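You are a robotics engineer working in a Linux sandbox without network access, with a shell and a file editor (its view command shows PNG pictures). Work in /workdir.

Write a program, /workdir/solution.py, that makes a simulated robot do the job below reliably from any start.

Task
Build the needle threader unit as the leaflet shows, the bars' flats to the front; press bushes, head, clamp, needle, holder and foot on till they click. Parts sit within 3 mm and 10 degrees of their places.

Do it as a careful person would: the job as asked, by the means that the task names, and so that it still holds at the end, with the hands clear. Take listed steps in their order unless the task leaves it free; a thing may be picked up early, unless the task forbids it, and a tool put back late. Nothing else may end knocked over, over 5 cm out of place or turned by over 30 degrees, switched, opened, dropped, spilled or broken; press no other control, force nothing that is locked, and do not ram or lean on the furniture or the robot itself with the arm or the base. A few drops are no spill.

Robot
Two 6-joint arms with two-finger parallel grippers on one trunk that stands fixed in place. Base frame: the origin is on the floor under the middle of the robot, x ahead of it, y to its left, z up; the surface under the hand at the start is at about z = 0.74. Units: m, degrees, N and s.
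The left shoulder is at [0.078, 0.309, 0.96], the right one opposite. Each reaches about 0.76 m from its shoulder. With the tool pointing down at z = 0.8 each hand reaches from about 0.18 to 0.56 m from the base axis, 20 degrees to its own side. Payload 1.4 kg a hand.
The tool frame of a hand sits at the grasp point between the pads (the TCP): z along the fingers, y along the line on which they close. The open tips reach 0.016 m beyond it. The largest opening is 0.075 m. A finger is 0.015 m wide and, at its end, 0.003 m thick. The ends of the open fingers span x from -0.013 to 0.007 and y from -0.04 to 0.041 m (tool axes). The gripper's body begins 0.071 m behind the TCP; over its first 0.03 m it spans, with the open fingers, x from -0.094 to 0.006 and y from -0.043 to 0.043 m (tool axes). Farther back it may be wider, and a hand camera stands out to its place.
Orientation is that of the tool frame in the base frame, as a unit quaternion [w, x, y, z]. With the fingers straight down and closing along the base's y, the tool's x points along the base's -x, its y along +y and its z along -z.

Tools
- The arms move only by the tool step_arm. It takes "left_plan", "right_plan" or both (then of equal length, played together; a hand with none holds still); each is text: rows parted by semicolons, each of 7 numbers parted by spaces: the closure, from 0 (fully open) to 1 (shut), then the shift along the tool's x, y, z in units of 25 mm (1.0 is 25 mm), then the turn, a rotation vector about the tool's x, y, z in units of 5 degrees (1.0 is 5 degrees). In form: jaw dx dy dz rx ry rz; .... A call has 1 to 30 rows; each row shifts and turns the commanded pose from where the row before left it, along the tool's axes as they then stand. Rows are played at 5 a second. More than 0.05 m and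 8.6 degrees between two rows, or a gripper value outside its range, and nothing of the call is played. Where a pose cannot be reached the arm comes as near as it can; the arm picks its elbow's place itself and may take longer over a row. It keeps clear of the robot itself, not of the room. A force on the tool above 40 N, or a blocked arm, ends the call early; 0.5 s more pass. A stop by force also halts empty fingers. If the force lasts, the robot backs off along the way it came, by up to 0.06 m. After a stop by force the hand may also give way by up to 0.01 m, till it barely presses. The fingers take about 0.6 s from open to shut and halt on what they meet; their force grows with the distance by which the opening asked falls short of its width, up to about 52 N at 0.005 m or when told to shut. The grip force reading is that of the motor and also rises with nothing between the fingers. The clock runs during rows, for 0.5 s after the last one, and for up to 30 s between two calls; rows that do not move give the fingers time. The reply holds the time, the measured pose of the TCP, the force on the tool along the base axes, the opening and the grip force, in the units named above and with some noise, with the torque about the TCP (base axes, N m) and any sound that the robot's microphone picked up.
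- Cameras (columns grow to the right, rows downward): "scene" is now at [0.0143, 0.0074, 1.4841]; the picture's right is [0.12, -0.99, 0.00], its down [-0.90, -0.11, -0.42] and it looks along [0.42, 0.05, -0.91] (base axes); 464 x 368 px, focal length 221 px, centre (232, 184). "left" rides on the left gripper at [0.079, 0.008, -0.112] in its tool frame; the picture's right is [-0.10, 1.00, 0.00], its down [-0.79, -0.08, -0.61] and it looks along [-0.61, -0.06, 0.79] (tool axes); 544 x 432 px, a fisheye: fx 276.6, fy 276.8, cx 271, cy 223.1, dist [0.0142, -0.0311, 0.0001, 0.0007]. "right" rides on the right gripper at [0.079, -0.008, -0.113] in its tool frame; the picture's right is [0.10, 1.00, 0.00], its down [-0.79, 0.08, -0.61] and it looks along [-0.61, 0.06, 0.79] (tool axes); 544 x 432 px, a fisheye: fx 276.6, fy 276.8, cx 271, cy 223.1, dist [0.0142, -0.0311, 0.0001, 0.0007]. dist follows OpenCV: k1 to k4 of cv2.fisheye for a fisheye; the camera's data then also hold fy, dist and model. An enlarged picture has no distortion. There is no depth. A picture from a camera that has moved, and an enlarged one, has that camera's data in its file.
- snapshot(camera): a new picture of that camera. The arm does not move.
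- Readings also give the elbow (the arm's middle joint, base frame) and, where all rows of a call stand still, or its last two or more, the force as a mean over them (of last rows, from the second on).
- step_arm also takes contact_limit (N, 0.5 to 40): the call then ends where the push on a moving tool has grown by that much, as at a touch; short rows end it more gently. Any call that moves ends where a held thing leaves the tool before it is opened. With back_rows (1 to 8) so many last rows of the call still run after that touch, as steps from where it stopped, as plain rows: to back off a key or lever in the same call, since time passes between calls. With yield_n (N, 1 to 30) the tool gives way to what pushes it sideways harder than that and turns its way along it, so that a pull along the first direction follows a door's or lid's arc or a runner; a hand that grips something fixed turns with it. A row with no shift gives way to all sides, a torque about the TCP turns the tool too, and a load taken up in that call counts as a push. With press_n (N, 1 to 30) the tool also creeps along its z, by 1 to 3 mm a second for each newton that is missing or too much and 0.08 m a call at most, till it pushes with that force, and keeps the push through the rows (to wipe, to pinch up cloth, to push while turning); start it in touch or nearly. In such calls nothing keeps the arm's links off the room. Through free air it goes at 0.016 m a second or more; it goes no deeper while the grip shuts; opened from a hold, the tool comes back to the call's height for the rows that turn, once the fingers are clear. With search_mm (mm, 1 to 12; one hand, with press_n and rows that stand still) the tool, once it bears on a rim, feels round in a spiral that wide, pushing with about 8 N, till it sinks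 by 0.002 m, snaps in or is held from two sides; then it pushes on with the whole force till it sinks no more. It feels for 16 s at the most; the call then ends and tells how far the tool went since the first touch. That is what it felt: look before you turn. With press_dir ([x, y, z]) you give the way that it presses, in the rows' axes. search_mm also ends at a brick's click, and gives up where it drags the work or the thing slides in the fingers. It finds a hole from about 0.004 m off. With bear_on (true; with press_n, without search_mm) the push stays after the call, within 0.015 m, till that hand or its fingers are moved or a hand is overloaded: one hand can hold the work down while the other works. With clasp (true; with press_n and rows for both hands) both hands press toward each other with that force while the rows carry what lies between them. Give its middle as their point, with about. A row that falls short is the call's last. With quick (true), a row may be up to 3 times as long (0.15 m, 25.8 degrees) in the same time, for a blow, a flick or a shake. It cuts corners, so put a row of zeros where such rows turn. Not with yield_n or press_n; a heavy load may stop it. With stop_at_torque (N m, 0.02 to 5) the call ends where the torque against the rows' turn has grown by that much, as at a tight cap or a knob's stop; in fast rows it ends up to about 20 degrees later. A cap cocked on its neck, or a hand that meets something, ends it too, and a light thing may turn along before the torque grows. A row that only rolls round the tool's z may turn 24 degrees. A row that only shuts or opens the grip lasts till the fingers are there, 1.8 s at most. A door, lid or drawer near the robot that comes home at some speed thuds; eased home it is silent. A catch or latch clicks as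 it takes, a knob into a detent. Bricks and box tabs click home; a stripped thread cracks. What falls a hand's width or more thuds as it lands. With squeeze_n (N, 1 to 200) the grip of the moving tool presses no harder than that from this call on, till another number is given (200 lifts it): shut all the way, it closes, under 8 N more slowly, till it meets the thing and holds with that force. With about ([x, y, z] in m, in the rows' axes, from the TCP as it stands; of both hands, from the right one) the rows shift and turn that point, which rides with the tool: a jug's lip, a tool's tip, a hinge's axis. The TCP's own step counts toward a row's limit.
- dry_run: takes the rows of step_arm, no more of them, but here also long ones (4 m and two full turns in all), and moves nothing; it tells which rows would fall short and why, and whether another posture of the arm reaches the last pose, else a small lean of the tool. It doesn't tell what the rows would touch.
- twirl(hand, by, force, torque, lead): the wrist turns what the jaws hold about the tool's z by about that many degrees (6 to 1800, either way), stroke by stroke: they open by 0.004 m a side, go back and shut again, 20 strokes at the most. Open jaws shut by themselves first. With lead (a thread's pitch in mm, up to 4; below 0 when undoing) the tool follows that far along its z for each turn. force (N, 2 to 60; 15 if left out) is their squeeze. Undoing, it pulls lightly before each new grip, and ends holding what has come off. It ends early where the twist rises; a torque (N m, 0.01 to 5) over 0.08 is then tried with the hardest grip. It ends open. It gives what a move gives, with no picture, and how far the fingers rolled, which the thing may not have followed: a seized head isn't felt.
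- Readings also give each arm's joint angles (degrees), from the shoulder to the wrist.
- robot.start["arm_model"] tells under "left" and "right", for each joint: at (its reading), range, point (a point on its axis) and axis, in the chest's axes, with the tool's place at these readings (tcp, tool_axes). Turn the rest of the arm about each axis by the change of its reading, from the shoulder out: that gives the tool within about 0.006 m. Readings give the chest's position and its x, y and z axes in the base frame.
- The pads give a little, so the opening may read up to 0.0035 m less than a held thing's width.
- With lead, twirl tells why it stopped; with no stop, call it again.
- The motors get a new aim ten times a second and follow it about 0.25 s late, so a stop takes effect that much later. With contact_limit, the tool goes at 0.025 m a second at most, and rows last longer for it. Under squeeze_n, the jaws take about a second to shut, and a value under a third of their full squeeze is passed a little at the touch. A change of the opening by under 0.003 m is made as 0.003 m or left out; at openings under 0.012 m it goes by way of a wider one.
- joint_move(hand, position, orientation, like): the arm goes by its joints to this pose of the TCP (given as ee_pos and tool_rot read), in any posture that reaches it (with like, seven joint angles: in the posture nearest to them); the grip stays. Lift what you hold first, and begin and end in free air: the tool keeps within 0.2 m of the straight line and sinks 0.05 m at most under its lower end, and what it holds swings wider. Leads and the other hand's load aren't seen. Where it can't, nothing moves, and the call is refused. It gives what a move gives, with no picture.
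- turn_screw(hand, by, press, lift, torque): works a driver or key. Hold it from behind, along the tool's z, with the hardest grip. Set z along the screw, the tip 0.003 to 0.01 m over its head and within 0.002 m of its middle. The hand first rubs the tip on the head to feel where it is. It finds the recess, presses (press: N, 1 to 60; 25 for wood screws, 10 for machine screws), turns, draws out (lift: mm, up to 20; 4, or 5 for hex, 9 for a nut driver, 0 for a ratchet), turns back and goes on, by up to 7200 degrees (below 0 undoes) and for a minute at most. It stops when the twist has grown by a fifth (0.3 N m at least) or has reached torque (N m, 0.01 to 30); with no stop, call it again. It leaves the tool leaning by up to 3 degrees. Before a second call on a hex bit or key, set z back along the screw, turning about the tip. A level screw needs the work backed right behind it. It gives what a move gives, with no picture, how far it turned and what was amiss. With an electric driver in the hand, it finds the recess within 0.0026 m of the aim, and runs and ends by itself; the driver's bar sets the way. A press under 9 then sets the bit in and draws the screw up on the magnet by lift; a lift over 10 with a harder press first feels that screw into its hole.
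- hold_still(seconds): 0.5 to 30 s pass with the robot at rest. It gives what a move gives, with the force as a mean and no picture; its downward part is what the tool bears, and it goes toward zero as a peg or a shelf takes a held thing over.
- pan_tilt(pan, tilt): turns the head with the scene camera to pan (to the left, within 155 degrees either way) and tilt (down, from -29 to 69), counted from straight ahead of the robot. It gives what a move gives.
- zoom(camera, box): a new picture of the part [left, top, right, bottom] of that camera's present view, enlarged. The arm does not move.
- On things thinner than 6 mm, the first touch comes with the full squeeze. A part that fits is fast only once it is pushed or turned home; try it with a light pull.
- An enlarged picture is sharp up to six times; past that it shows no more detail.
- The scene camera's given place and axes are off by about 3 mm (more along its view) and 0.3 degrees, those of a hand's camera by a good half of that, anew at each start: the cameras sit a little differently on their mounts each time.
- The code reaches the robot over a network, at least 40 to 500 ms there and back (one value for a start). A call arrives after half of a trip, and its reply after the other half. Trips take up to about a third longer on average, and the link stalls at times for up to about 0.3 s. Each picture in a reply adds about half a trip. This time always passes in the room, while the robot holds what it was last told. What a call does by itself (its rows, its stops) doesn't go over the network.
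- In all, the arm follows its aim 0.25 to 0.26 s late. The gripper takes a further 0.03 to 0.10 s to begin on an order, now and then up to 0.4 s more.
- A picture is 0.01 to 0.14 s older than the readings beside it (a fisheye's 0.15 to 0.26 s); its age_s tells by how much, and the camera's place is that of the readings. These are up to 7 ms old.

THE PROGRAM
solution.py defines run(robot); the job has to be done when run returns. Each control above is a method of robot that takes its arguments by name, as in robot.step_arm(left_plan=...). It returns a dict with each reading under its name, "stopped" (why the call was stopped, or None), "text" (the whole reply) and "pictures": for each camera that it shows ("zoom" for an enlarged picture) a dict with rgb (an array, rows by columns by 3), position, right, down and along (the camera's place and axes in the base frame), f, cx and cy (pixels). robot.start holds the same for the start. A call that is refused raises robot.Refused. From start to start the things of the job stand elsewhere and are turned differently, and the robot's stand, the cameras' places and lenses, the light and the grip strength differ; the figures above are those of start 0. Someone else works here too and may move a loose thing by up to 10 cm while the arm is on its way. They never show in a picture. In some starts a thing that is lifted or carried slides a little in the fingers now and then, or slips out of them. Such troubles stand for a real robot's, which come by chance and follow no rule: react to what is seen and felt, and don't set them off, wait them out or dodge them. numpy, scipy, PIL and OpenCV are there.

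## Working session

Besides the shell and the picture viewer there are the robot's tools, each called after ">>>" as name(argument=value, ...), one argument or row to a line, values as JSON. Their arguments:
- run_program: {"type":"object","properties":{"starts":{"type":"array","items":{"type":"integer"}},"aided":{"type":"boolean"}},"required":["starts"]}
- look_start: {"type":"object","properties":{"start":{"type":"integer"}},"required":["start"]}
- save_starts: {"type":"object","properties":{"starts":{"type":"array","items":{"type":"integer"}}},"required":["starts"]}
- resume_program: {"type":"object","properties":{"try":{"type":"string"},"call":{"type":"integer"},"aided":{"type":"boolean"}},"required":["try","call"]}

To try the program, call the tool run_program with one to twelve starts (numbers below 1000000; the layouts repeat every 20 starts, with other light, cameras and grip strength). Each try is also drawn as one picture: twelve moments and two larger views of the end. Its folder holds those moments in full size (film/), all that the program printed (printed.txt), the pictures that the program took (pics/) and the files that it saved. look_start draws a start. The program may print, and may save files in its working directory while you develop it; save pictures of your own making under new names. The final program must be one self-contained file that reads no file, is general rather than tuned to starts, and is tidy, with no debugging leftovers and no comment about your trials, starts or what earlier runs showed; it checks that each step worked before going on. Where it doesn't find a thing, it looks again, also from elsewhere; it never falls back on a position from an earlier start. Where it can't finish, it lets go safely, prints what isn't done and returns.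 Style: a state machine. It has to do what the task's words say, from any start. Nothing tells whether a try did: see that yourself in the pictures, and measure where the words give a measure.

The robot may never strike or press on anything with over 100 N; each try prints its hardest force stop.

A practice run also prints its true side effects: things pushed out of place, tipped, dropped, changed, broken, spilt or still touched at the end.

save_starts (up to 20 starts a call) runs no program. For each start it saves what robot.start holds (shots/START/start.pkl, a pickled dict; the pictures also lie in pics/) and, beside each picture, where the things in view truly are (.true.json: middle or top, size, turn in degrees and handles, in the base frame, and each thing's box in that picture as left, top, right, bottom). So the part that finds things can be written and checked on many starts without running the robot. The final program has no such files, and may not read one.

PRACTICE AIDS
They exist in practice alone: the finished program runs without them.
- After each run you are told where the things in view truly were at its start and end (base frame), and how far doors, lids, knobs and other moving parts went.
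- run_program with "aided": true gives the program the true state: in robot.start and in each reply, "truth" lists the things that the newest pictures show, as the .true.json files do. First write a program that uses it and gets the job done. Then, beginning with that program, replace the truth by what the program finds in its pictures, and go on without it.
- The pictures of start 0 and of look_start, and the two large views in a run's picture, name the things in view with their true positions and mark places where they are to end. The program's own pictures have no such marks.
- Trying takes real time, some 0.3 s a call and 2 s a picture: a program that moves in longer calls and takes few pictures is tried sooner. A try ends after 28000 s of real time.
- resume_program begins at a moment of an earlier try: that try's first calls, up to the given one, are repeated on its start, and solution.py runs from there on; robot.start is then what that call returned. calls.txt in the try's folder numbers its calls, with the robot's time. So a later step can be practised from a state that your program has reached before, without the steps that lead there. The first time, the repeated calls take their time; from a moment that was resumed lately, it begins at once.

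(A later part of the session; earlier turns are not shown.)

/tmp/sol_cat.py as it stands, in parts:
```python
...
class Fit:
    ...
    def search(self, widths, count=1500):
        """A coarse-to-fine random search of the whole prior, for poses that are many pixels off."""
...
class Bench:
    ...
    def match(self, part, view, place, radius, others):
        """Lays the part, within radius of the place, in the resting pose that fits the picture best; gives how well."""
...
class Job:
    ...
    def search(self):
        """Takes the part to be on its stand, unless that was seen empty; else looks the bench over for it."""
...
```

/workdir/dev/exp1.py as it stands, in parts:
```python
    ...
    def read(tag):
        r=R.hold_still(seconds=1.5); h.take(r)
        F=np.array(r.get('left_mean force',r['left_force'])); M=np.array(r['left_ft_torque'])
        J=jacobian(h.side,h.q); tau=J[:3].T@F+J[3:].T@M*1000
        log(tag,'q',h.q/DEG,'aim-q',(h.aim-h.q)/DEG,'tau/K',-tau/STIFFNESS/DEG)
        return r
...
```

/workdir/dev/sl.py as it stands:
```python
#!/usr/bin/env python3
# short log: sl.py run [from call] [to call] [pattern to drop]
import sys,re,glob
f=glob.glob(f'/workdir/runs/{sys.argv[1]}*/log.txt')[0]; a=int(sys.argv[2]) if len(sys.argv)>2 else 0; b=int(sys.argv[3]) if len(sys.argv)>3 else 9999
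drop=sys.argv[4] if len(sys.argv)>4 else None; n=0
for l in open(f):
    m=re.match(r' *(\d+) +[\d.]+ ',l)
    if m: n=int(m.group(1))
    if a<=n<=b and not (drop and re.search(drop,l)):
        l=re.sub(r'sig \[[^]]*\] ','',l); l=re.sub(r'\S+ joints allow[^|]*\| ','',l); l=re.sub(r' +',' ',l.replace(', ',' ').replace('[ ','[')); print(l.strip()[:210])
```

>>> run_program(
  starts=[460,461,464,467,468,470,472,476,463,475,479,473],
  aided=true,
)

```text
start 460: the program ran to its end; ended at 1445 s after 734 calls; force stops 0; side effects: none; picture: runs/043_start460/film.png
truly, at the start (base frame, m): threader shaft middle [0.42, 0.14, 0.812], turned -90.0 degrees; needle bar middle [0.421, -0.13, 0.818], turned -90.0 degrees; presser bar middle [0.421, -0.195, 0.835], turned -90.0 degrees; oil ring middle [0.35, -0.13, 0.764], turned -90.0 degrees; presser spring middle [0.35, -0.195, 0.778], turned -90.0 degrees; presser collar middle [0.35, -0.26, 0.765], turned -90.0 degrees; return spring middle [0.42, 0.205, 0.772], turned -90.0 degrees; threader lever middle [0.35, 0.155, 0.766], turned -90.0 degrees; stop collar middle [0.35, 0.23, 0.765], turned -90.0 degrees; bronze bush middle [0.452, -0.088, 0.761], turned 123.0 degrees; bronze bush middle [0.453, 0.095, 0.761], turned -6.0 degrees; threader head middle [0.295, 0.136, 0.767], turned -90.0 degrees; needle clamp middle [0.29, -0.136, 0.77], turned -90.0 degrees; foot holder middle [0.288, -0.195, 0.771], turned -90.0 degrees; zigzag foot middle [0.285, -0.26, 0.765], turned -90.0 degrees; head frame middle [0.35, 0.005, 0.818], turned -90.0 degrees
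truly, at the end (base frame, m): threader shaft middle [0.342, 0.021, 0.838], turned -88.0 degrees; needle bar middle [0.349, -0.007, 0.844], turned -90.0 degrees; presser bar middle [0.367, -0.007, 0.861], turned -92.0 degrees; oil ring middle [0.348, -0.007, 0.861], turned -104.0 degrees; presser spring middle [0.367, -0.007, 0.874], turned -90.0 degrees; presser collar middle [0.367, -0.007, 0.895], turned -75.0 degrees; return spring middle [0.342, 0.022, 0.86], turned -164.0 degrees; threader lever middle [0.342, 0.036, 0.876], turned -92.0 degrees; stop collar middle [0.342, 0.022, 0.883], turned -126.0 degrees; bronze bush middle [0.348, -0.007, 0.849], turned 104.0 degrees; bronze bush middle [0.367, -0.007, 0.849], turned -3.0 degrees; threader head middle [0.346, 0.018, 0.893], turned -90.0 degrees; needle clamp middle [0.348, -0.014, 0.91], turned -90.0 degrees; machine needle middle [0.348, -0.007, 0.931], turned -89.0 degrees; foot holder middle [0.364, -0.007, 0.944], turned -92.0 degrees; zigzag foot middle [0.353, -0.007, 0.952], turned -89.0 degrees
All parts are fitted.

start 461: the program ran to its end; ended at 1421 s after 687 calls; force stops 0; side effects: none; picture: runs/043_start461/film.png
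truly, at the start (base frame, m): threader shaft middle [0.47, 0.24, 0.812], turned -90.0 degrees; needle bar middle [0.471, -0.03, 0.818], turned -90.0 degrees; presser bar middle [0.471, -0.095, 0.835], turned -90.0 degrees; oil ring middle [0.4, -0.03, 0.764], turned -90.0 degrees; presser spring middle [0.4, -0.095, 0.778], turned -90.0 degrees; presser collar middle [0.4, -0.16, 0.765], turned -90.0 degrees; return spring middle [0.47, 0.305, 0.772], turned -90.0 degrees; threader lever middle [0.4, 0.255, 0.766], turned -90.0 degrees; stop collar middle [0.4, 0.33, 0.765], turned -90.0 degrees; bronze bush middle [0.474, 0.376, 0.761], turned 26.0 degrees; bronze bush middle [0.496, 0.277, 0.761], turned 84.0 degrees; threader head middle [0.344, 0.236, 0.767], turned -90.0 degrees; needle clamp middle [0.34, -0.036, 0.77], turned -90.0 degrees; foot holder middle [0.338, -0.095, 0.771], turned -90.0 degrees; zigzag foot middle [0.335, -0.16, 0.765], turned -90.0 degrees; head frame middle [0.4, 0.105, 0.818], turned -90.0 degrees
truly, at the end (base frame, m): threader shaft middle [0.392, 0.121, 0.838], turned -91.0 degrees; needle bar middle [0.399, 0.093, 0.844], turned -90.0 degrees; presser bar middle [0.417, 0.093, 0.861], turned -90.0 degrees; oil ring middle [0.398, 0.093, 0.861], turned -46.0 degrees; presser spring middle [0.417, 0.093, 0.874], turned -45.0 degrees; presser collar middle [0.417, 0.093, 0.895], turned -78.0 degrees; return spring middle [0.392, 0.121, 0.86], turned 179.0 degrees; threader lever middle [0.392, 0.136, 0.876], turned -92.0 degrees; stop collar middle [0.392, 0.122, 0.883], turned -131.0 degrees; bronze bush middle [0.417, 0.093, 0.849], turned -15.0 degrees; bronze bush middle [0.398, 0.093, 0.849], turned 40.0 degrees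; threader head middle [0.396, 0.118, 0.893], turned -88.0 degrees; needle clamp middle [0.398, 0.087, 0.91], turned -89.0 degrees; machine needle middle [0.398, 0.093, 0.931], turned -90.0 degrees; foot holder middle [0.414, 0.093, 0.944], turned -90.0 degrees; zigzag foot middle [0.403, 0.093, 0.952], turned -90.0 degrees
All parts are fitted.

start 464: the program ran to its end; ended at 1233 s after 676 calls; force stops 0; side effects: none; picture: runs/043_start464/film.png
truly, at the start (base frame, m): threader shaft middle [0.57, 0.24, 0.812], turned -90.0 degrees; needle bar middle [0.571, -0.03, 0.818], turned -90.0 degrees; presser bar middle [0.571, -0.095, 0.835], turned -90.0 degrees; oil ring middle [0.5, -0.03, 0.764], turned -90.0 degrees; presser spring middle [0.5, -0.095, 0.778], turned -90.0 degrees; presser collar middle [0.5, -0.16, 0.765], turned -90.0 degrees; threader lever middle [0.5, 0.255, 0.766], turned -90.0 degrees; stop collar middle [0.5, 0.33, 0.765], turned -90.0 degrees; bronze bush middle [0.55, 0.357, 0.761], turned -161.0 degrees; bronze bush middle [0.403, 0.009, 0.761], turned -150.0 degrees; threader head middle [0.444, 0.236, 0.767], turned -90.0 degrees; needle clamp middle [0.44, -0.036, 0.77], turned -90.0 degrees; foot holder middle [0.438, -0.095, 0.771], turned -90.0 degrees; zigzag foot middle [0.435, -0.16, 0.765], turned -90.0 degrees
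truly, at the end (base frame, m): threader shaft middle [0.492, 0.121, 0.838], turned -92.0 degrees; needle bar middle [0.499, 0.093, 0.844], turned -90.0 degrees; presser bar middle [0.517, 0.093, 0.861], turned -90.0 degrees; oil ring middle [0.498, 0.093, 0.861], turned -60.0 degrees; presser spring middle [0.517, 0.093, 0.874], turned -45.0 degrees; presser collar middle [0.517, 0.093, 0.895], turned -60.0 degrees; return spring middle [0.491, 0.122, 0.86], turned -180.0 degrees; threader lever middle [0.492, 0.136, 0.876], turned -92.0 degrees; stop collar middle [0.492, 0.122, 0.883], turned -138.0 degrees; bronze bush middle [0.498, 0.093, 0.849], turned -174.0 degrees; bronze bush middle [0.517, 0.093, 0.849], turned -137.0 degrees; threader head middle [0.496, 0.118, 0.893], turned -90.0 degrees; needle clamp middle [0.498, 0.086, 0.91], turned -89.0 degrees; machine needle middle [0.498, 0.093, 0.931], turned -87.0 degrees; foot holder middle [0.514, 0.093, 0.944], turned -90.0 degrees; zigzag foot middle [0.502, 0.093, 0.952], turned -89.0 degrees
All parts are fitted.

start 467: the program ran to its end; ended at 1503 s after 705 calls; force stops 0; side effects: none; picture: runs/043_start467/film.png
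truly, at the start (base frame, m): threader shaft middle [0.52, 0.14, 0.812], turned -90.0 degrees; needle bar middle [0.521, -0.13, 0.818], turned -90.0 degrees; presser bar middle [0.521, -0.195, 0.835], turned -90.0 degrees; oil ring middle [0.45, -0.13, 0.764], turned -90.0 degrees; presser spring middle [0.45, -0.195, 0.778], turned -90.0 degrees; presser collar middle [0.45, -0.26, 0.765], turned -90.0 degrees; return spring middle [0.52, 0.205, 0.772], turned -90.0 degrees; threader lever middle [0.45, 0.155, 0.766], turned -90.0 degrees; stop collar middle [0.45, 0.23, 0.765], turned -90.0 degrees; bronze bush middle [0.306, 0.222, 0.761], turned -97.0 degrees; bronze bush middle [0.289, 0.058, 0.761], turned 149.0 degrees; threader head middle [0.394, 0.136, 0.767], turned -90.0 degrees; needle clamp middle [0.39, -0.136, 0.77], turned -90.0 degrees; foot holder middle [0.388, -0.195, 0.771], turned -90.0 degrees; zigzag foot middle [0.385, -0.26, 0.765], turned -90.0 degrees; head frame middle [0.45, 0.005, 0.818], turned -90.0 degrees
truly, at the end (base frame, m): threader shaft middle [0.442, 0.021, 0.838], turned -89.0 degrees; needle bar middle [0.449, -0.007, 0.844], turned -90.0 degrees; presser bar middle [0.468, -0.007, 0.861], turned -89.0 degrees; oil ring middle [0.448, -0.007, 0.86], turned -101.0 degrees; presser spring middle [0.467, -0.007, 0.874], turned -109.0 degrees; presser collar middle [0.467, -0.007, 0.895], turned -61.0 degrees; return spring middle [0.442, 0.021, 0.86], turned -160.0 degrees; threader lever middle [0.442, 0.036, 0.876], turned -90.0 degrees; stop collar middle [0.442, 0.022, 0.883], turned -120.0 degrees; bronze bush middle [0.467, -0.007, 0.849], turned -82.0 degrees; bronze bush middle [0.448, -0.007, 0.848], turned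 103.0 degrees; threader head middle [0.447, 0.018, 0.893], turned -88.0 degrees; needle clamp middle [0.448, -0.013, 0.91], turned -90.0 degrees; machine needle middle [0.448, -0.007, 0.931], turned -90.0 degrees; foot holder middle [0.465, -0.007, 0.944], turned -90.0 degrees; zigzag foot middle [0.453, -0.007, 0.952], turned -90.0 degrees
All parts are fitted.

start 468: the program ran to its end; ended at 1506 s after 860 calls; force stops 0; side effects: none; picture: runs/043_start468/film.png
truly, at the start (base frame, m): threader shaft middle [0.57, 0.14, 0.812], turned -90.0 degrees; needle bar middle [0.571, -0.13, 0.818], turned -90.0 degrees; presser bar middle [0.571, -0.195, 0.835], turned -90.0 degrees; oil ring middle [0.5, -0.13, 0.764], turned -90.0 degrees; presser spring middle [0.5, -0.195, 0.778], turned -90.0 degrees; presser collar middle [0.5, -0.26, 0.765], turned -90.0 degrees; return spring middle [0.57, 0.205, 0.772], turned -90.0 degrees; threader lever middle [0.5, 0.155, 0.766], turned -90.0 degrees; stop collar middle [0.5, 0.23, 0.765], turned -90.0 degrees; bronze bush middle [0.394, 0.079, 0.761], turned -95.0 degrees; threader head middle [0.444, 0.136, 0.767], turned -90.0 degrees; needle clamp middle [0.44, -0.136, 0.77], turned -90.0 degrees; foot holder middle [0.438, -0.195, 0.771], turned -90.0 degrees; zigzag foot middle [0.435, -0.26, 0.765], turned -90.0 degrees; head frame middle [0.5, 0.005, 0.818], turned -90.0 degrees; threader parts board middle [0.475, 0.005, 0.758], turned -90.0 degrees
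truly, at the end (base frame, m): threader shaft middle [0.493, 0.021, 0.838], turned -91.0 degrees; needle bar middle [0.499, -0.007, 0.844], turned -92.0 degrees; presser bar middle [0.518, -0.007, 0.861], turned -89.0 degrees; oil ring middle [0.498, -0.007, 0.861], turned -104.0 degrees; presser spring middle [0.518, -0.007, 0.874], turned -106.0 degrees; presser collar middle [0.517, -0.007, 0.895], turned -83.0 degrees; return spring middle [0.492, 0.022, 0.86], turned -163.0 degrees; threader lever middle [0.492, 0.036, 0.876], turned -91.0 degrees; stop collar middle [0.492, 0.022, 0.883], turned -120.0 degrees; bronze bush middle [0.498, -0.007, 0.849], turned 52.0 degrees; bronze bush middle [0.518, -0.007, 0.849], turned -95.0 degrees; threader head middle [0.497, 0.018, 0.893], turned -89.0 degrees; needle clamp middle [0.498, -0.014, 0.91], turned -90.0 degrees; machine needle middle [0.498, -0.007, 0.931], turned -90.0 degrees; foot holder middle [0.515, -0.007, 0.944], turned -89.0 degrees; zigzag foot middle [0.503, -0.007, 0.952], turned -90.0 degrees
All parts are fitted.

start 470: the program ran to its end; ended at 1777 s after 1127 calls; force stops 0; side effects: none; picture: runs/043_start470/film.png
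truly, at the start (base frame, m): threader shaft middle [0.52, 0.24, 0.812], turned -90.0 degrees; needle bar middle [0.521, -0.03, 0.818], turned -90.0 degrees; presser bar middle [0.521, -0.095, 0.835], turned -90.0 degrees; oil ring middle [0.45, -0.03, 0.764], turned -90.0 degrees; presser spring middle [0.45, -0.095, 0.778], turned -90.0 degrees; presser collar middle [0.45, -0.16, 0.765], turned -90.0 degrees; threader lever middle [0.45, 0.255, 0.766], turned -90.0 degrees; stop collar middle [0.45, 0.33, 0.765], turned -90.0 degrees; bronze bush middle [0.313, 0.177, 0.761], turned -65.0 degrees; bronze bush middle [0.295, 0.333, 0.761], turned 6.0 degrees; threader head middle [0.394, 0.236, 0.767], turned -90.0 degrees; needle clamp middle [0.39, -0.036, 0.77], turned -90.0 degrees; foot holder middle [0.388, -0.095, 0.771], turned -90.0 degrees; zigzag foot middle [0.385, -0.16, 0.765], turned -90.0 degrees; head frame middle [0.45, 0.105, 0.818], turned -90.0 degrees; threader parts board middle [0.425, 0.105, 0.758], turned -90.0 degrees
truly, at the end (base frame, m): threader shaft middle [0.443, 0.121, 0.838], turned -87.0 degrees; needle bar middle [0.449, 0.093, 0.844], turned -91.0 degrees; presser bar middle [0.467, 0.093, 0.861], turned -89.0 degrees; oil ring middle [0.448, 0.093, 0.862], turned -38.0 degrees; presser spring middle [0.467, 0.093, 0.875], turned -44.0 degrees; presser collar middle [0.467, 0.093, 0.896], turned -80.0 degrees; return spring middle [0.443, 0.121, 0.86], turned -177.0 degrees; threader lever middle [0.442, 0.136, 0.876], turned -87.0 degrees; stop collar middle [0.443, 0.122, 0.883], turned -136.0 degrees; bronze bush middle [0.448, 0.093, 0.85], turned -59.0 degrees; bronze bush middle [0.467, 0.093, 0.85], turned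 -9.0 degrees; threader head middle [0.447, 0.118, 0.893], turned -85.0 degrees; needle clamp middle [0.448, 0.086, 0.91], turned -90.0 degrees; machine needle middle [0.448, 0.093, 0.931], turned -91.0 degrees; foot holder middle [0.464, 0.093, 0.944], turned -89.0 degrees; zigzag foot middle [0.453, 0.093, 0.953], turned -88.0 degrees
In place, but not heard to click: rear bush, front bush
All parts are fitted.

start 472: the program ran to its end; ended at 1471 s after 695 calls; force stops 0; side effects: none; picture: runs/043_start472/film.png
truly, at the start (base frame, m): threader shaft middle [0.52, 0.14, 0.812], turned -90.0 degrees; needle bar middle [0.521, -0.13, 0.818], turned -90.0 degrees; presser bar middle [0.521, -0.195, 0.835], turned -90.0 degrees; oil ring middle [0.45, -0.13, 0.764], turned -90.0 degrees; presser spring middle [0.45, -0.195, 0.778], turned -90.0 degrees; presser collar middle [0.45, -0.26, 0.765], turned -90.0 degrees; return spring middle [0.52, 0.205, 0.772], turned -90.0 degrees; threader lever middle [0.45, 0.155, 0.766], turned -90.0 degrees; stop collar middle [0.45, 0.23, 0.765], turned -90.0 degrees; bronze bush middle [0.546, 0.232, 0.761], turned -4.0 degrees; bronze bush middle [0.292, 0.009, 0.761], turned 31.0 degrees; threader head middle [0.394, 0.136, 0.767], turned -90.0 degrees; needle clamp middle [0.39, -0.136, 0.77], turned -90.0 degrees; foot holder middle [0.388, -0.195, 0.771], turned -90.0 degrees; zigzag foot middle [0.385, -0.26, 0.765], turned -90.0 degrees; head frame middle [0.45, 0.005, 0.818], turned -90.0 degrees
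truly, at the end (base frame, m): threader shaft middle [0.442, 0.021, 0.838], turned -89.0 degrees; needle bar middle [0.449, -0.007, 0.844], turned -90.0 degrees; presser bar middle [0.467, -0.007, 0.861], turned -90.0 degrees; oil ring middle [0.448, -0.007, 0.86], turned -106.0 degrees; presser spring middle [0.467, -0.007, 0.874], turned -107.0 degrees; presser collar middle [0.467, -0.007, 0.895], turned -60.0 degrees; return spring middle [0.442, 0.021, 0.86], turned -166.0 degrees; threader lever middle [0.442, 0.036, 0.876], turned -91.0 degrees; stop collar middle [0.442, 0.022, 0.883], turned -121.0 degrees; bronze bush middle [0.448, -0.007, 0.848], turned -5.0 degrees; bronze bush middle [0.467, -0.007, 0.849], turned 16.0 degrees; threader head middle [0.446, 0.018, 0.893], turned -89.0 degrees; needle clamp middle [0.448, -0.014, 0.91], turned -90.0 degrees; machine needle middle [0.448, -0.007, 0.931], turned -90.0 degrees; foot holder middle [0.465, -0.007, 0.944], turned -91.0 degrees; zigzag foot middle [0.454, -0.007, 0.953], turned -90.0 degrees
All parts are fitted.

start 476: the program ran to its end; ended at 1267 s after 685 calls; force stops 0; side effects: none; picture: runs/043_start476/film.png
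truly, at the start (base frame, m): threader shaft middle [0.47, 0.09, 0.812], turned -90.0 degrees; needle bar middle [0.471, -0.18, 0.818], turned -90.0 degrees; presser bar middle [0.471, -0.245, 0.835], turned -90.0 degrees; oil ring middle [0.4, -0.18, 0.764], turned -90.0 degrees; presser spring middle [0.4, -0.245, 0.778], turned -90.0 degrees; presser collar middle [0.4, -0.31, 0.765], turned -90.0 degrees; return spring middle [0.47, 0.155, 0.772], turned -90.0 degrees; threader lever middle [0.4, 0.105, 0.766], turned -90.0 degrees; stop collar middle [0.4, 0.18, 0.765], turned -90.0 degrees; bronze bush middle [0.498, 0.019, 0.761], turned -63.0 degrees; bronze bush middle [0.291, -0.102, 0.761], turned -47.0 degrees; threader head middle [0.345, 0.086, 0.767], turned -90.0 degrees; needle clamp middle [0.34, -0.186, 0.77], turned -90.0 degrees; foot holder middle [0.338, -0.245, 0.771], turned -90.0 degrees; zigzag foot middle [0.335, -0.31, 0.765], turned -90.0 degrees; head frame middle [0.4, -0.045, 0.818], turned -90.0 degrees
truly, at the end (base frame, m): threader shaft middle [0.392, -0.029, 0.838], turned -90.0 degrees; needle bar middle [0.399, -0.057, 0.844], turned -89.0 degrees; presser bar middle [0.417, -0.057, 0.861], turned -90.0 degrees; oil ring middle [0.398, -0.057, 0.861], turned -89.0 degrees; presser spring middle [0.417, -0.057, 0.874], turned -104.0 degrees; presser collar middle [0.417, -0.057, 0.895], turned -73.0 degrees; return spring middle [0.392, -0.029, 0.86], turned -166.0 degrees; threader lever middle [0.392, -0.014, 0.876], turned -92.0 degrees; stop collar middle [0.391, -0.029, 0.883], turned -121.0 degrees; bronze bush middle [0.398, -0.057, 0.849], turned -17.0 degrees; bronze bush middle [0.417, -0.057, 0.849], turned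 -61.0 degrees; threader head middle [0.396, -0.032, 0.893], turned -90.0 degrees; needle clamp middle [0.398, -0.064, 0.91], turned -90.0 degrees; machine needle middle [0.398, -0.057, 0.931], turned -90.0 degrees; foot holder middle [0.415, -0.057, 0.944], turned -90.0 degrees; zigzag foot middle [0.403, -0.057, 0.953], turned -89.0 degrees
All parts are fitted.

start 463: the program ran to its end; ended at 1318 s after 669 calls; force stops 0; side effects: none; picture: runs/043_start463/film.png
truly, at the start (base frame, m): threader shaft middle [0.42, 0.09, 0.812], turned -90.0 degrees; needle bar middle [0.421, -0.18, 0.818], turned -90.0 degrees; presser bar middle [0.421, -0.245, 0.835], turned -90.0 degrees; oil ring middle [0.35, -0.18, 0.764], turned -90.0 degrees; presser spring middle [0.35, -0.245, 0.778], turned -90.0 degrees; presser collar middle [0.35, -0.31, 0.765], turned -90.0 degrees; return spring middle [0.42, 0.155, 0.772], turned -90.0 degrees; threader lever middle [0.35, 0.105, 0.766], turned -90.0 degrees; stop collar middle [0.35, 0.18, 0.765], turned -90.0 degrees; bronze bush middle [0.418, 0.056, 0.761], turned -30.0 degrees; bronze bush middle [0.458, 0.168, 0.761], turned -81.0 degrees; threader head middle [0.294, 0.086, 0.767], turned -90.0 degrees; needle clamp middle [0.29, -0.186, 0.77], turned -90.0 degrees; foot holder middle [0.288, -0.245, 0.771], turned -90.0 degrees; zigzag foot middle [0.285, -0.31, 0.765], turned -90.0 degrees; head frame middle [0.35, -0.045, 0.818], turned -90.0 degrees
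truly, at the end (base frame, m): threader shaft middle [0.343, -0.029, 0.838], turned -90.0 degrees; needle bar middle [0.349, -0.057, 0.844], turned -90.0 degrees; presser bar middle [0.367, -0.057, 0.861], turned -91.0 degrees; oil ring middle [0.348, -0.057, 0.861], turned -104.0 degrees; presser spring middle [0.367, -0.057, 0.874], turned -90.0 degrees; presser collar middle [0.367, -0.057, 0.895], turned -75.0 degrees; return spring middle [0.342, -0.029, 0.86], turned -167.0 degrees; threader lever middle [0.342, -0.014, 0.876], turned -91.0 degrees; stop collar middle [0.342, -0.028, 0.883], turned -105.0 degrees; bronze bush middle [0.367, -0.057, 0.849], turned 101.0 degrees; bronze bush middle [0.348, -0.057, 0.849], turned -82.0 degrees; threader head middle [0.347, -0.032, 0.893], turned -90.0 degrees; needle clamp middle [0.348, -0.064, 0.91], turned -91.0 degrees; machine needle middle [0.348, -0.057, 0.931], turned -91.0 degrees; foot holder middle [0.365, -0.057, 0.944], turned -91.0 degrees; zigzag foot middle [0.353, -0.057, 0.953], turned -90.0 degrees
All parts are fitted.

start 475: the program ran to its end; ended at 1455 s after 691 calls; force stops 0; side effects: none; picture: runs/043_start475/film.png
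truly, at the start (base frame, m): threader shaft middle [0.42, 0.14, 0.812], turned -90.0 degrees; needle bar middle [0.421, -0.13, 0.818], turned -90.0 degrees; presser bar middle [0.421, -0.195, 0.835], turned -90.0 degrees; oil ring middle [0.35, -0.13, 0.764], turned -90.0 degrees; presser spring middle [0.35, -0.195, 0.778], turned -90.0 degrees; presser collar middle [0.35, -0.26, 0.765], turned -90.0 degrees; return spring middle [0.42, 0.205, 0.772], turned -90.0 degrees; threader lever middle [0.35, 0.155, 0.766], turned -90.0 degrees; stop collar middle [0.35, 0.23, 0.765], turned -90.0 degrees; bronze bush middle [0.486, -0.071, 0.748], turned 15.0 degrees; bronze bush middle [0.367, -0.095, 0.761], turned 57.0 degrees; threader head middle [0.294, 0.136, 0.767], turned -90.0 degrees; needle clamp middle [0.29, -0.136, 0.77], turned -90.0 degrees; foot holder middle [0.288, -0.195, 0.771], turned -90.0 degrees; zigzag foot middle [0.285, -0.26, 0.765], turned -90.0 degrees; head frame middle [0.35, 0.005, 0.818], turned -90.0 degrees
truly, at the end (base frame, m): threader shaft middle [0.342, 0.021, 0.838], turned -90.0 degrees; needle bar middle [0.349, -0.007, 0.844], turned -90.0 degrees; presser bar middle [0.367, -0.007, 0.861], turned -92.0 degrees; oil ring middle [0.348, -0.007, 0.861], turned -104.0 degrees; presser spring middle [0.367, -0.007, 0.874], turned -104.0 degrees; presser collar middle [0.367, -0.007, 0.895], turned -90.0 degrees; return spring middle [0.342, 0.021, 0.86], turned -165.0 degrees; threader lever middle [0.342, 0.036, 0.876], turned -93.0 degrees; stop collar middle [0.342, 0.022, 0.883], turned -140.0 degrees; bronze bush middle [0.348, -0.007, 0.849], turned 10.0 degrees; bronze bush middle [0.367, -0.007, 0.849], turned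 59.0 degrees; threader head middle [0.346, 0.018, 0.893], turned -89.0 degrees; needle clamp middle [0.348, -0.013, 0.91], turned -90.0 degrees; machine needle middle [0.348, -0.007, 0.931], turned -89.0 degrees; foot holder middle [0.365, -0.007, 0.944], turned -91.0 degrees; zigzag foot middle [0.353, -0.007, 0.953], turned -91.0 degrees
All parts are fitted.

start 479: the program ran to its end; ended at 1310 s after 537 calls; force stops 0; side effects: none; picture: runs/043_start479/film.png
truly, at the start (base frame, m): threader shaft middle [0.57, 0.29, 0.812], turned -90.0 degrees; needle bar middle [0.571, 0.02, 0.818], turned -90.0 degrees; presser bar middle [0.571, -0.045, 0.835], turned -90.0 degrees; oil ring middle [0.5, 0.02, 0.764], turned -90.0 degrees; presser spring middle [0.5, -0.045, 0.778], turned -90.0 degrees; presser collar middle [0.5, -0.11, 0.765], turned -90.0 degrees; threader lever middle [0.5, 0.305, 0.766], turned -90.0 degrees; stop collar middle [0.5, 0.38, 0.765], turned -90.0 degrees; bronze bush middle [0.617, 0.342, 0.761], turned -171.0 degrees; bronze bush middle [0.347, 0.312, 0.761], turned -14.0 degrees; threader head middle [0.444, 0.286, 0.767], turned -90.0 degrees; needle clamp middle [0.44, 0.014, 0.77], turned -90.0 degrees; foot holder middle [0.438, -0.045, 0.771], turned -90.0 degrees; zigzag foot middle [0.435, -0.11, 0.765], turned -90.0 degrees; head frame middle [0.5, 0.155, 0.818], turned -90.0 degrees; threader parts board middle [0.475, 0.155, 0.758], turned -90.0 degrees
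truly, at the end (base frame, m): threader shaft middle [0.492, 0.171, 0.838], turned -89.0 degrees; needle bar middle [0.498, 0.143, 0.844], turned -90.0 degrees; oil ring middle [0.5, 0.02, 0.764], turned -90.0 degrees; presser collar middle [0.5, -0.11, 0.765], turned -90.0 degrees; return spring middle [0.465, 0.219, 0.778], turned -172.0 degrees; threader lever middle [0.5, 0.305, 0.766], turned -90.0 degrees; stop collar middle [0.5, 0.38, 0.765], turned -90.0 degrees; bronze bush middle [0.498, 0.143, 0.849], turned -157.0 degrees; threader head middle [0.444, 0.286, 0.767], turned -90.0 degrees; needle clamp middle [0.44, 0.014, 0.77], turned -90.0 degrees; foot holder middle [0.438, -0.045, 0.771], turned -90.0 degrees; zigzag foot middle [0.435, -0.11, 0.765], turned -90.0 degrees
carry was cut short: stopped in row 17 (left hand): the held thing left the tool; the commanded pose is now the measured one
grasp was cut short: the fingers closed to 4.2 mm
Not done: return spring, oil ring, lever, presser collar, stop collar, head, clamp, needle, holder, foot

start 473: the program ran to its end; ended at 1624 s after 735 calls; force stops 0; side effects: none; picture: runs/043_start473/film.png
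truly, at the start (base frame, m): threader shaft middle [0.42, 0.24, 0.812], turned -90.0 degrees; needle bar middle [0.421, -0.03, 0.818], turned -90.0 degrees; presser bar middle [0.421, -0.095, 0.835], turned -90.0 degrees; oil ring middle [0.35, -0.03, 0.764], turned -90.0 degrees; presser spring middle [0.35, -0.095, 0.778], turned -90.0 degrees; presser collar middle [0.35, -0.16, 0.765], turned -90.0 degrees; return spring middle [0.42, 0.305, 0.772], turned -90.0 degrees; threader lever middle [0.35, 0.255, 0.766], turned -90.0 degrees; stop collar middle [0.35, 0.33, 0.765], turned -90.0 degrees; bronze bush middle [0.507, 0.235, 0.748], turned -146.0 degrees; bronze bush middle [0.409, 0.003, 0.761], turned -22.0 degrees; threader head middle [0.295, 0.236, 0.767], turned -90.0 degrees; needle clamp middle [0.29, -0.036, 0.77], turned -90.0 degrees; foot holder middle [0.288, -0.095, 0.771], turned -90.0 degrees; zigzag foot middle [0.285, -0.16, 0.765], turned -90.0 degrees; head frame middle [0.35, 0.105, 0.818], turned -90.0 degrees
truly, at the end (base frame, m): threader shaft middle [0.342, 0.121, 0.838], turned -90.0 degrees; needle bar middle [0.349, 0.093, 0.844], turned -90.0 degrees; presser bar middle [0.367, 0.093, 0.861], turned -88.0 degrees; oil ring middle [0.348, 0.093, 0.861], turned -45.0 degrees; presser spring middle [0.367, 0.093, 0.874], turned -45.0 degrees; presser collar middle [0.367, 0.093, 0.895], turned -45.0 degrees; return spring middle [0.342, 0.121, 0.86], turned -179.0 degrees; threader lever middle [0.342, 0.136, 0.876], turned -92.0 degrees; stop collar middle [0.341, 0.121, 0.883], turned -137.0 degrees; bronze bush middle [0.348, 0.093, 0.849], turned -130.0 degrees; bronze bush middle [0.367, 0.093, 0.849], turned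 -94.0 degrees; threader head middle [0.346, 0.118, 0.893], turned -88.0 degrees; needle clamp middle [0.348, 0.087, 0.91], turned -89.0 degrees; machine needle middle [0.348, 0.093, 0.931], turned -90.0 degrees; foot holder middle [0.364, 0.093, 0.944], turned -90.0 degrees; zigzag foot middle [0.353, 0.093, 0.953], turned -90.0 degrees
approach was cut short: it found no way there; nothing moved
approach was cut short: it found no way there; nothing moved
approach was cut short: it found no way there; nothing moved
approach was cut short: it found no way there; nothing moved
approach was cut short: it found no way there; nothing moved
approach was cut short: it found no way there; nothing moved
approach was cut short: it found no way there; nothing moved
approach was cut short: it found no way there; nothing moved
approach was cut short: it found no way there; nothing moved
approach was cut short: it found no way there; nothing moved
approach was cut short: it found no way there; nothing moved
approach was cut short: it found no way there; nothing moved
approach was cut short: it found no way there; nothing moved
approach was cut short: it found no way there; nothing moved
All parts are fitted.
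```

```bash
cd /workdir; python3 dev/sl.py 043_start470 27 330 'nudge|fit|alt|settle|slide|true|real' | cut -c1-190 | head -150
```

```text
28 46.6 CHOOSE
28 46.6 SEARCH rear bush
36 47.8 PLAN rear bush
36 47.8 APPROACH rear bush left (44 20) (-30 20) at [294. 332. 750.]
40 61.3 IDENTIFY rear bush
41 61.3 MISS_PART rear bush
41 61.3 SEARCH rear bush
50 67.7 PLAN rear bush
50 67.7 APPROACH rear bush left (0 20) (-30 20) at [367. 309. 750.]
54 81.8 IDENTIFY rear bush
56 81.8 GRASP rear bush
62 92.1 LIFT rear bush gap 14.4 off [-99.36 216.28 -86.84] tilt [0.03 -0.16] yaw -2.1 hold [-0.25 -0.2 -0.23 -0.13 0.16 -2.94]
63 95.2 CARRY rear bush gap 14.4 off [-101.02 216.98 -66.94] tilt [0.16 -0.15] yaw -2.0
67 105.8 ALIGN rear bush gap 14.4 off [1.65 5.39 17.4 ] tilt [0.23 -0.92] yaw -30.4 hold [-0.29 -0.2 -0.07 -0.26 0.01 -3.26]
85 127.7 ENGAGE rear bush gap 14.4 off [0.54 -0.59 13.08] tilt [-0.02 0.22] yaw -29.1
86 129.0 push depth 8.4 xy [-0.1 -0.1] tilt [0.5 0.1] M [0.03 0.04 -0.01] F [-0.4 0.6 0.4]
87 130.4 push depth 7.6 xy [-0.2 0.7] tilt [0.5 -0. ] M [0.07 0.04 -0.04] F [-1.6 0.7 2.8]
88 131.7 push depth 7.5 xy [-0.1 0.3] tilt [0.5 0. ] M [0.06 0.08 0.02] F [-0.3 -1. 3.7]
89 134.9 wiggle 0.5 depth 7.5 -> 7.1 [0.18 0.13 -0.41] F [-0.2 0.5 2.6]
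90 138.1 wiggle 1.2 depth 7.1 -> 2.0 [-0.58 -1.84 -5.08] F [-0.3 -0.4 0.8]
90 138.1 INSERT rear bush gap 14.4 off [-0.78 -1.43 2.02] tilt [0.96 -0.06] yaw -29.3
91 140.1 PRESS rear bush gap 14.4 off [-0.19 -1.41 1.44] tilt [-0.06 0.22] yaw -29.6
92 141.4 push depth 0.4 xy [-1.3 -2.9] tilt [0.2 0.5] M [-0.02 0.06 -0.02] F [3.4 -0.9 11.3]
93 143.0 push depth -0.2 xy [-1.3 -2.2] tilt [0. 0.4] M [0.01 0.02 0.01] F [0.1 -1.5 13.9]
94 145.2 push depth -0.3 xy [-0.1 0.4] tilt [0.1 0.5] M [0.04 0. 0.03] F [0.2 -0.5 13.7]
95 146.4 push depth 1.6 xy [0.9 0.4] tilt [-0.2 0.4] M [0.03 0.07 0.04] F [2.2 -1.7 2.9]
96 146.4 RELEASE rear bush gap 14.4 off [-0.13 0.28 1.46] tilt [-0.27 0.23] yaw -29.2
98 151.4 CHECK rear bush
99 151.4 PLAN rear bush
99 151.4 APPROACH rear bush left (-30 20) (-30 20) at [467. 93. 838.]
104 158.3 GRASP rear bush
117 176.1 INSERT rear bush gap 14.8 off [0.04 0.09 1.33] tilt [0.03 0.01] yaw 0.3
118 178.2 PRESS rear bush gap 14.8 off [0.64 0.4 1.12] tilt [0.11 0.13] yaw 0.3
119 179.6 push depth -0.1 xy [-1.2 -1.9] tilt [0.3 0.2] M [-0.01 0.03 -0.02] F [2.4 -1.5 12.2]
120 181.2 push depth -0.5 xy [-0.9 -0.3] tilt [0.4 0.2] M [0.08 0.01 0.05] F [-0.9 -1. 13.7]
121 183.4 push depth -0.6 xy [-0.8 -0.7] tilt [0.4 0.2] M [0.08 0. 0.04] F [-0.6 -0.7 15.4]
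122 184.5 push depth 1.0 xy [0.3 -0.1] tilt [0.1 0.1] M [0.02 0.02 -0.01] F [0.4 -0.6 4.1]
123 184.5 RELEASE rear bush gap 14.8 off [-0.05 0.15 1.3 ] tilt [-0.01 0.14] yaw -0.0
125 189.6 CHECK rear bush
126 189.6 PLAN rear bush
126 189.6 APPROACH rear bush left (-30 20) (-30 20) at [467. 93. 838.]
131 196.4 GRASP rear bush
154 225.1 INSERT rear bush gap 14.8 off [-0.22 0.2 1.66] tilt [0.28 0.41] yaw 0.4
155 227.3 PRESS rear bush gap 14.8 off [0.04 -1.1 1.41] tilt [0.15 0.36] yaw -0.1
156 229.0 push depth -0.3 xy [-2. -1.7] tilt [0.7 0.5] M [0.06 -0.04 0.01] F [0.5 -0.7 11.9]
157 230.8 push depth -0.4 xy [-1.4 -0.2] tilt [0.7 0.4] M [0.04 -0.03 0.03] F [-0.8 -0.4 12.3]
158 233.4 push depth -0.2 xy [-1.2 -1.9] tilt [0.5 0.5] M [0.13 -0.02 0.03] F [-0.3 0. 17.1]
159 234.9 push depth 0.9 xy [0.1 -0.5] tilt [0.2 0.4] M [0.01 0.04 0. ] F [-1. 0.4 3.2]
160 234.9 RELEASE rear bush gap 14.8 off [-0.17 0.19 1.55] tilt [0.57 0.88] yaw 0.1
162 240.2 CHECK rear bush
163 240.2 PLAN rear bush
163 240.2 APPROACH rear bush left (-30 20) (-30 20) at [467. 93. 838.]
168 246.8 GRASP rear bush
180 263.7 LIFT rear bush gap 14.8 off [-0.06 0.12 1.46] tilt [-0.03 -0.04] yaw 0.2 hold [0.53 -0.54 -0.24 0.19 0.54 3.52]
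181 266.8 CARRY rear bush gap 14.8 off [0.19 0.46 23.79] tilt [0.18 0.06] yaw 0.3
184 268.5 ALIGN rear bush gap 14.8 off [1.42 -0.68 22.36] tilt [-0.27 0.17] yaw 0.1 hold [0.59 -0.58 -0.23 0.17 0.53 3.46]
193 279.3 ENGAGE rear bush gap 14.8 off [0.43 -0.15 13.07] tilt [-0.1 -0.11] yaw -0.1
194 281.3 push depth 7.4 xy [-0.2 0.8] tilt [0.6 -0.2] M [-0.03 -0.02 0.02] F [-1.7 0.4 0.9]
195 282.6 push depth 7.1 xy [-0.2 0.7] tilt [0.7 -0.2] M [-0.05 0.05 -0.01] F [-3. 2.2 1.3]
196 284.0 push depth 6.7 xy [0.3 0.7] tilt [0.6 -0.2] M [0.02 0.09 -0.01] F [-0.8 0.3 1.1]
197 287.2 wiggle 0.5 depth 6.7 -> 1.2 [-0.06 -1.13 -5.42] F [-0.6 0.9 2.4]
197 287.2 INSERT rear bush gap 14.8 off [0.09 -0.32 1.24] tilt [0.97 -0.39] yaw -0.1
198 289.2 PRESS rear bush gap 14.8 off [0.57 0.54 1.75] tilt [-0.15 0.08] yaw -0.0
199 290.9 push depth -0.2 xy [-1.4 -1.5] tilt [0.2 0.2] M [-0.07 0.04 0.01] F [1.3 -0.8 13.5]
200 292.7 push depth -0.3 xy [-0.6 0.1] tilt [0.1 0.2] M [-0.02 0.04 -0.01] F [0.7 0. 14.8]
201 295.3 push depth -0.3 xy [-0.8 -0.2] tilt [0.1 0.2] M [-0.03 0.02 0.02] F [0.4 -1.6 15.8]
202 296.8 push depth 1.3 xy [0.6 0.5] tilt [-0.2 0.1] M [0.01 0.01 0.01] F [-1. -0.2 3.6]
203 296.8 RELEASE rear bush gap 14.8 off [-0.27 0.04 1.43] tilt [-0.19 0.03] yaw -0.0
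205 302.0 CHECK rear bush
206 302.0 PLAN rear bush
206 302.0 APPROACH rear bush left (-30 20) (-30 20) at [467. 93. 838.]
211 308.6 GRASP rear bush
232 336.0 INSERT rear bush gap 14.8 off [-0.18 0.07 1.52] tilt [0.05 0.03] yaw -0.3
233 338.1 PRESS rear bush gap 14.8 off [0.11 -0.14 1.52] tilt [0.08 0.1 ] yaw -0.1
234 339.9 push depth -0.1 xy [-1.2 -2.5] tilt [0.3 0.3] M [-0.11 0.11 -0.02] F [2.6 -0.8 17. ]
235 341.7 push depth -0.2 xy [-1.4 -0.9] tilt [0.5 0.2] M [-0.1 0.03 0.01] F [-0.7 0. 15.3]
236 344.2 push depth -0.1 xy [-1.5 -1.7] tilt [0.4 0.2] M [-0.08 0.06 0.04] F [0.4 -0.3 15.2]
237 345.8 push depth 1.6 xy [0.3 -0. ] tilt [0. 0.1] M [-0.02 0. -0.03] F [-0.4 0.6 2.5]
238 345.8 RELEASE rear bush gap 14.8 off [-0.17 0.1 1.55] tilt [-0.01 0.08] yaw 0.2
240 350.9 CHECK rear bush
241 350.9 CHOOSE rear bush
241 350.9 PLAN front bush
241 350.9 APPROACH front bush left (-30 20) (-15 20) at [313. 176. 750.]
245 362.8 IDENTIFY front bush
247 362.8 GRASP front bush
257 377.7 LIFT front bush gap 14.4 off [-135.11 84.08 -86.66] tilt [0.09 -0.38] yaw 0.9 hold [0.64 -0.39 0.45 0.48 0.1 0.86]
258 380.8 CARRY front bush gap 14.4 off [-134.7 83.35 -65. ] tilt [-0.11 -0.12] yaw 0.8
261 385.7 ALIGN front bush gap 14.4 off [-0.3 0.19 21.71] tilt [-0.5 -0.43] yaw 15.0 hold [0.65 -0.46 0.43 0.29 0.02 1.08]
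277 404.9 ENGAGE front bush gap 14.4 off [0.82 -0.77 13.2 ] tilt [-0.62 0.23] yaw 18.1
278 406.3 push depth 7.8 xy [-0.9 -0.7] tilt [0. -0.] M [-0.01 0.06 -0.01] F [-1.1 1.7 0.7]
279 407.7 push depth 7.6 xy [-0.7 -0.7] tilt [0. -0.] M [-0.03 0.1 -0.01] F [0.9 0.5 2.3]
280 409.0 push depth 7.4 xy [-0.7 -0.4] tilt [0. -0.] M [-0.02 0.05 -0.02] F [-0.7 0.9 2.9]
281 412.2 wiggle 0.5 depth 7.4 -> 2.4 [-0.21 -0.55 -4.96] F [0.2 2.2 0.4]
281 412.2 INSERT front bush gap 14.4 off [-1.09 -0.86 2.45] tilt [0.39 -0.22] yaw 18.1
282 414.6 PRESS front bush gap 14.4 off [0.82 1.66 2.51] tilt [-0.1 0.1] yaw 15.7
283 416.0 push depth 0.9 xy [0. 0.1] tilt [-0. 0.2] M [0.14 0.03 0.08] F [0.9 -2.2 14.4]
284 417.5 push depth 0.8 xy [-0.2 0.3] tilt [-0. 0.2] M [0.16 0. 0.07] F [1.2 -1. 14.4]
285 419.7 push depth 0.9 xy [-0.9 0.1] tilt [-0. 0.2] M [0.09 -0.02 0.05] F [1.2 -0.7 14.2]
286 420.9 push depth 2.5 xy [-0.1 0.1] tilt [-0.4 0.1] M [0.03 -0.02 0.01] F [-0.2 -1.1 4.1]
287 420.9 RELEASE front bush gap 14.4 off [-0.75 0.4 2.23] tilt [-0.28 -0.08] yaw 15.9
289 426.0 CHECK front bush
290 426.0 PLAN front bush
290 426.0 APPROACH front bush left (-15 20) (-15 20) at [448. 93. 838.]
295 432.6 GRASP front bush
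310 451.1 INSERT front bush gap 14.4 off [-0.14 0.17 1.41] tilt [-0.47 0.21] yaw -0.0
311 453.2 PRESS front bush gap 14.4 off [0.81 0.67 1.46] tilt [0.03 0.01] yaw 0.0
312 454.6 push depth 0.1 xy [-0.5 0.1] tilt [0.3 0.1] M [-0.01 -0.02 0.03] F [0.8 -0.9 10.9]
313 456.1 push depth -0.1 xy [-0.7 -0.2] tilt [0.3 0.1] M [-0.04 -0.03 0.07] F [-1. -0.2 13.2]
314 458.3 push depth -0.0 xy [-0.3 0.5] tilt [0.3 0.2] M [-0.02 -0.05 0.06] F [-1. 0.2 14.6]
315 459.5 push depth 1.3 xy [0.9 1. ] tilt [0. 0.1] M [-0.02 -0.05 0.08] F [-2.9 0.3 3.2]
316 459.5 RELEASE front bush gap 14.4 off [-0.3 0.24 1.42] tilt [-0.41 0.19] yaw -0.1
318 464.4 CHECK front bush
319 464.4 PLAN front bush
319 464.4 APPROACH front bush left (-15 20) (-15 20) at [448. 93. 838.]
324 470.8 GRASP front bush
```

```bash
cd /workdir; cat dev/presses.py | head -30; cat > /tmp/bp.py <<'E'
import glob,re,numpy as np
for run in sorted(glob.glob('/workdir/runs/03[6-9]_*')+glob.glob('/workdir/runs/04[0-3]_*')):
    try: L=open(run+'/log.txt').read().split('\n')
    except: continue
    out={}; st='';pt='';k=0;gap={}
    for l in L:
        m=re.match(r'\s*\d+\s+[\d.]+ ([A-Z_]+) (\w+ ?\w*)',l)
        if m:
            st=m.group(1); pt=m.group(2).replace(' gap','').replace(' left','').replace(' right','').strip()
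            if st=='PRESS': out.setdefault(pt,''); out[pt]+='P'; k=0; gap[pt]=re.search(r'gap ([\d.]+)',l).group(1)
            if st=='RELEASE' and pt in out: out[pt]+='r'
        if st=='PRESS' and 'push depth' in l: out[pt]+='.'
        if 'heard' in l and pt in out and ('click' in l or 'snap' in l): out[pt]+='!'
        if 'heard' in l and pt in out and 'pop' in l: out[pt]+='?'
    print(run[-12:],gap.get('rear bush'),*[f'{k[:6]}:{v}' for k,v in out.items()])
E
python3 /tmp/bp.py | cut -c1-220
```

```text
#!/usr/bin/env python3
import sys,re,glob
for f in sorted(glob.glob(f'/workdir/runs/{sys.argv[1]}*/log.txt')):
    print(f.split('/')[3]); cur=None; ap=''; cnt={}
    for l in open(f):
        m=re.match(r' *(\d+) +[\d.]+ +(.*)',l)
        if not m: continue
        n,t=m.groups()
        if t.startswith('APPROACH'): ap=re.sub(r' at .*','',t[9:])
        if t.startswith('PRESS'):
            cnt[ap]=cnt.get(ap,0)+1; cur=f' {n} {ap} z0 '+re.search(r'off \[ *\S+ +\S+ +([-\d.]+)',t).group(1)+':'
        elif cur and t.startswith('push'):
            cur+=' %s@%.0f'%(t.split()[2],float(re.search(r'([-\d.]+) *\]$',t).group(1)))
        elif '!!' in t:
            s=' <'+('BLOCK' if 'blocked' in t else t.split('heard:')[-1].strip()[:30])+'>'
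            if cur: cur+=s
            else: print('    ',n,s)
        elif cur and t[0].isupper():
            if cnt[ap]<=int(sys.argv[2]) or '<snap' in cur: print(cur)
            cur=None
036_start301 14.5 rear b:P..!..r front :P..!..r head:P.!..r clamp:P..!..r needle:P.!..r holder:P..!..r foot:P.!..r
036_start302 14.6 rear b:P....r! front :P....rP....r! head:P.!..r clamp:P..!..r needle:P!..r holder:P.!..r foot:P....rP.!..r
036_start304 14.7 rear b:P....rP..!..r front :P..!..r head:P..!..r clamp:P..!..r needle:P..!..r holder:P..!..r foot:P....rP.!..r
036_start305 None
036_start308 14.6 rear b:P..!..r front :P..!..r head:P.!..r clamp:P.!..r needle:P.!..r holder:P.!..r foot:P.!..r
036_start309 14.6 rear b:P..!..r front :P..!..r head:P.!..r clamp:P..!..r needle:P.!..r holder:P..!..r foot:P..!..r
036_start310 14.6 rear b:P..!..r front :P..!..r head:P.!..r clamp:P..!..r needle:P..!..r holder:P.!..r foot:P....rP.!..r
036_start311 14.6 rear b:P..!..r front :P....rP..!..r head:P..!..r clamp:P..!..r needle:P..!..r holder:P..!..r foot:P..!..r
036_start312 14.6 rear b:P..!..r front :P..!..r head:P.!..r clamp:P..!..r needle:P.!..r holder:P..!..r foot:P....rP.!..r
036_start314 14.5 rear b:P..!..r front :P....rP..!..r head:P..!..r clamp:P..!..r needle:P..!..r holder:P.!..r foot:P.!..r
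036_start316 14.8 rear b:P..!..r front :P....P....P....P....P..?r!P..!..r head:P..!..r clamp:P..!..r needle:P.!..r holder:P.!..r foot:P.!..r
036_start317 14.6 rear b:P..!..r front :P..!..r head:P.!..r clamp:P..!..r needle:P..!..r holder:P.!..r foot:P.!..r
038_start403 14.7 rear b:P..!..r
038_start413 14.9 rear b:P..!..r front :P..!..r head:P..!..r clamp:P..!..r needle:P..!..r holder:P..!..r foot:P....rP.!..r
038_start415 14.8 rear b:P..!..r front :P..!..r head:P....rP.!..r clamp:P..!..r needle:P..!..r holder:P..!..r foot:P..!..r
038_start419 14.6 rear b:P..!..r front :P....rP..!..r head:P.!..r clamp:P..!..r needle:P.!..r holder:P.!..r foot:P....rP.!..r
039_start422 14.7 rear b:P..!..r front :P..!..r head:P.!..r clamp:P.!..r needle:P.!..r holder:P.!..r foot:P....rP.!..r
039_start423 14.6 rear b:P....rP....r! front :P..!..r head:P..!..r clamp:P..!..r
039_start425 14.8 rear b:P..!..r front :P..!..r head:P..!..r clamp:P..!..r needle:P..!..r holder:P..!..r foot:P....rP.!..r
039_start426 14.7 rear b:P....r! front :P..!..r head:P..!..r clamp:P..!..r needle:P.!..r holder:P.!..r foot:P....rP.!..r
039_start429 14.4 rear b:P..!..r front :P....rP..!..r head:P..!..r clamp:P..!..r needle:P..!..r holder:P..!..r foot:P..!..r
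039_start431 14.7 rear b:P....r! front :P....rP..!..r head:P..!..r clamp:P..!..r needle:P.r holder:P..!..r foot:P..!..r
039_start433 14.6 rear b:P....rP..!..r front :P..!..r head:P..!..r clamp:P..!..r needle:P.!..r holder:P..!..r foot:P..!..r
039_start434 14.4 rear b:P..!..r front :P..!..r head:P.!..r clamp:P..!..r needle:P.!..r holder:P.!..r foot:P.!..r
039_start435 14.5 rear b:P..!..r front :P..!..r head:P..!..r clamp:P.!..r
039_start437 14.7 rear b:P..!..r front :P..!..r head:P..!..r clamp:P..!..r needle:P.r holder:P..!..r foot:P..!..r
039_start438 14.7 rear b:P....r! front :P..!..r head:P.!..r clamp:P..!..r needle:P.!..r holder:P.!..r foot:P.!..r
039_start439 None
040_start440 14.7 rear b:P..!..r front :P..!..r
040_start441 14.6 rear b:P..!..r front :P..!..r
040_start443 14.7 rear b:P..!..r front :P..!..r
040_start444 14.6 rear b:P..!..r front :P..?..r!P..!..r
040_start447 14.7 rear b:P....r!
040_start449 14.6 rear b:P..!..r front :P....rP..!..r
040_start451 None
040_start452 14.6 rear b:P....r! front :P..!..r
040_start456 14.5 rear b:P..!..r front :P....rP....r!
040_start457 14.5 rear b:P..!..r front :P..!..r
040_start458 None
040_start459 14.8 rear b:P..!..r front :P..!..r
042_start447 None front :P....rP..!..r
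043_start460 14.5 rear b:P..!..r front :P..!..r head:P.!..r clamp:P..!..r needle:P.!..r holder:P.!..r foot:P....rP.!..r
043_start461 15.0 rear b:P..!..r front :P..!..r head:P..!..r clamp:P..!..r needle:P..!..r holder:P..!..r foot:P....rP.!..r
043_start463 14.8 rear b:P..!..r front :P..!..r head:P.!..r clamp:P..!..r needle:P..!..r holder:P..!..r foot:P..!..r
043_start464 14.3 rear b:P..!..r front :P....rP..!..r head:P..!..r clamp:P..!..r needle:P..!..r holder:P..!..r foot:P....rP.!..r
043_start467 14.7 rear b:P..!..r front :P....rP..!..r head:P.!..r clamp:P..!..r needle:P..!..r holder:P..!..r foot:P....rP.!..r
043_start468 14.6 rear b:P..!..r front :P..!..r head:P.!..r clamp:P..!..r needle:P.!..r holder:P.!..r foot:P....rP....rP....rP....rP..!..r
043_start470 14.8 rear b:P....rP....rP....rP....rP....r front :P....rP....rP....rP....rP....r head:P..!..r clamp:P..!..r needle:P..!..r holder:P.!..r foot:P.!..r
043_start472 14.6 rear b:P..!..r front :P..!..r head:P.!..r clamp:P..!..r needle:P.!..r holder:P.!..r foot:P.!..r
043_start473 14.6 rear b:P..!..r front :P..!..r head:P..!..r clamp:P..!..r needle:P..!..r holder:P..!..r foot:P..!..r
043_start475 14.7 rear b:P..!..r front :P..!..r head:P..!..r clamp:P..!..r needle:P..!..r holder:P..!..r foot:P.!..r
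043_start476 14.8 rear b:P..!..r front :P....rP..!..r head:P..!..r clamp:P..!..r needle:P.!..r holder:P.!..r foot:P.!..r
043_start479 14.7 rear b:P..!..r front :P..!..r
```

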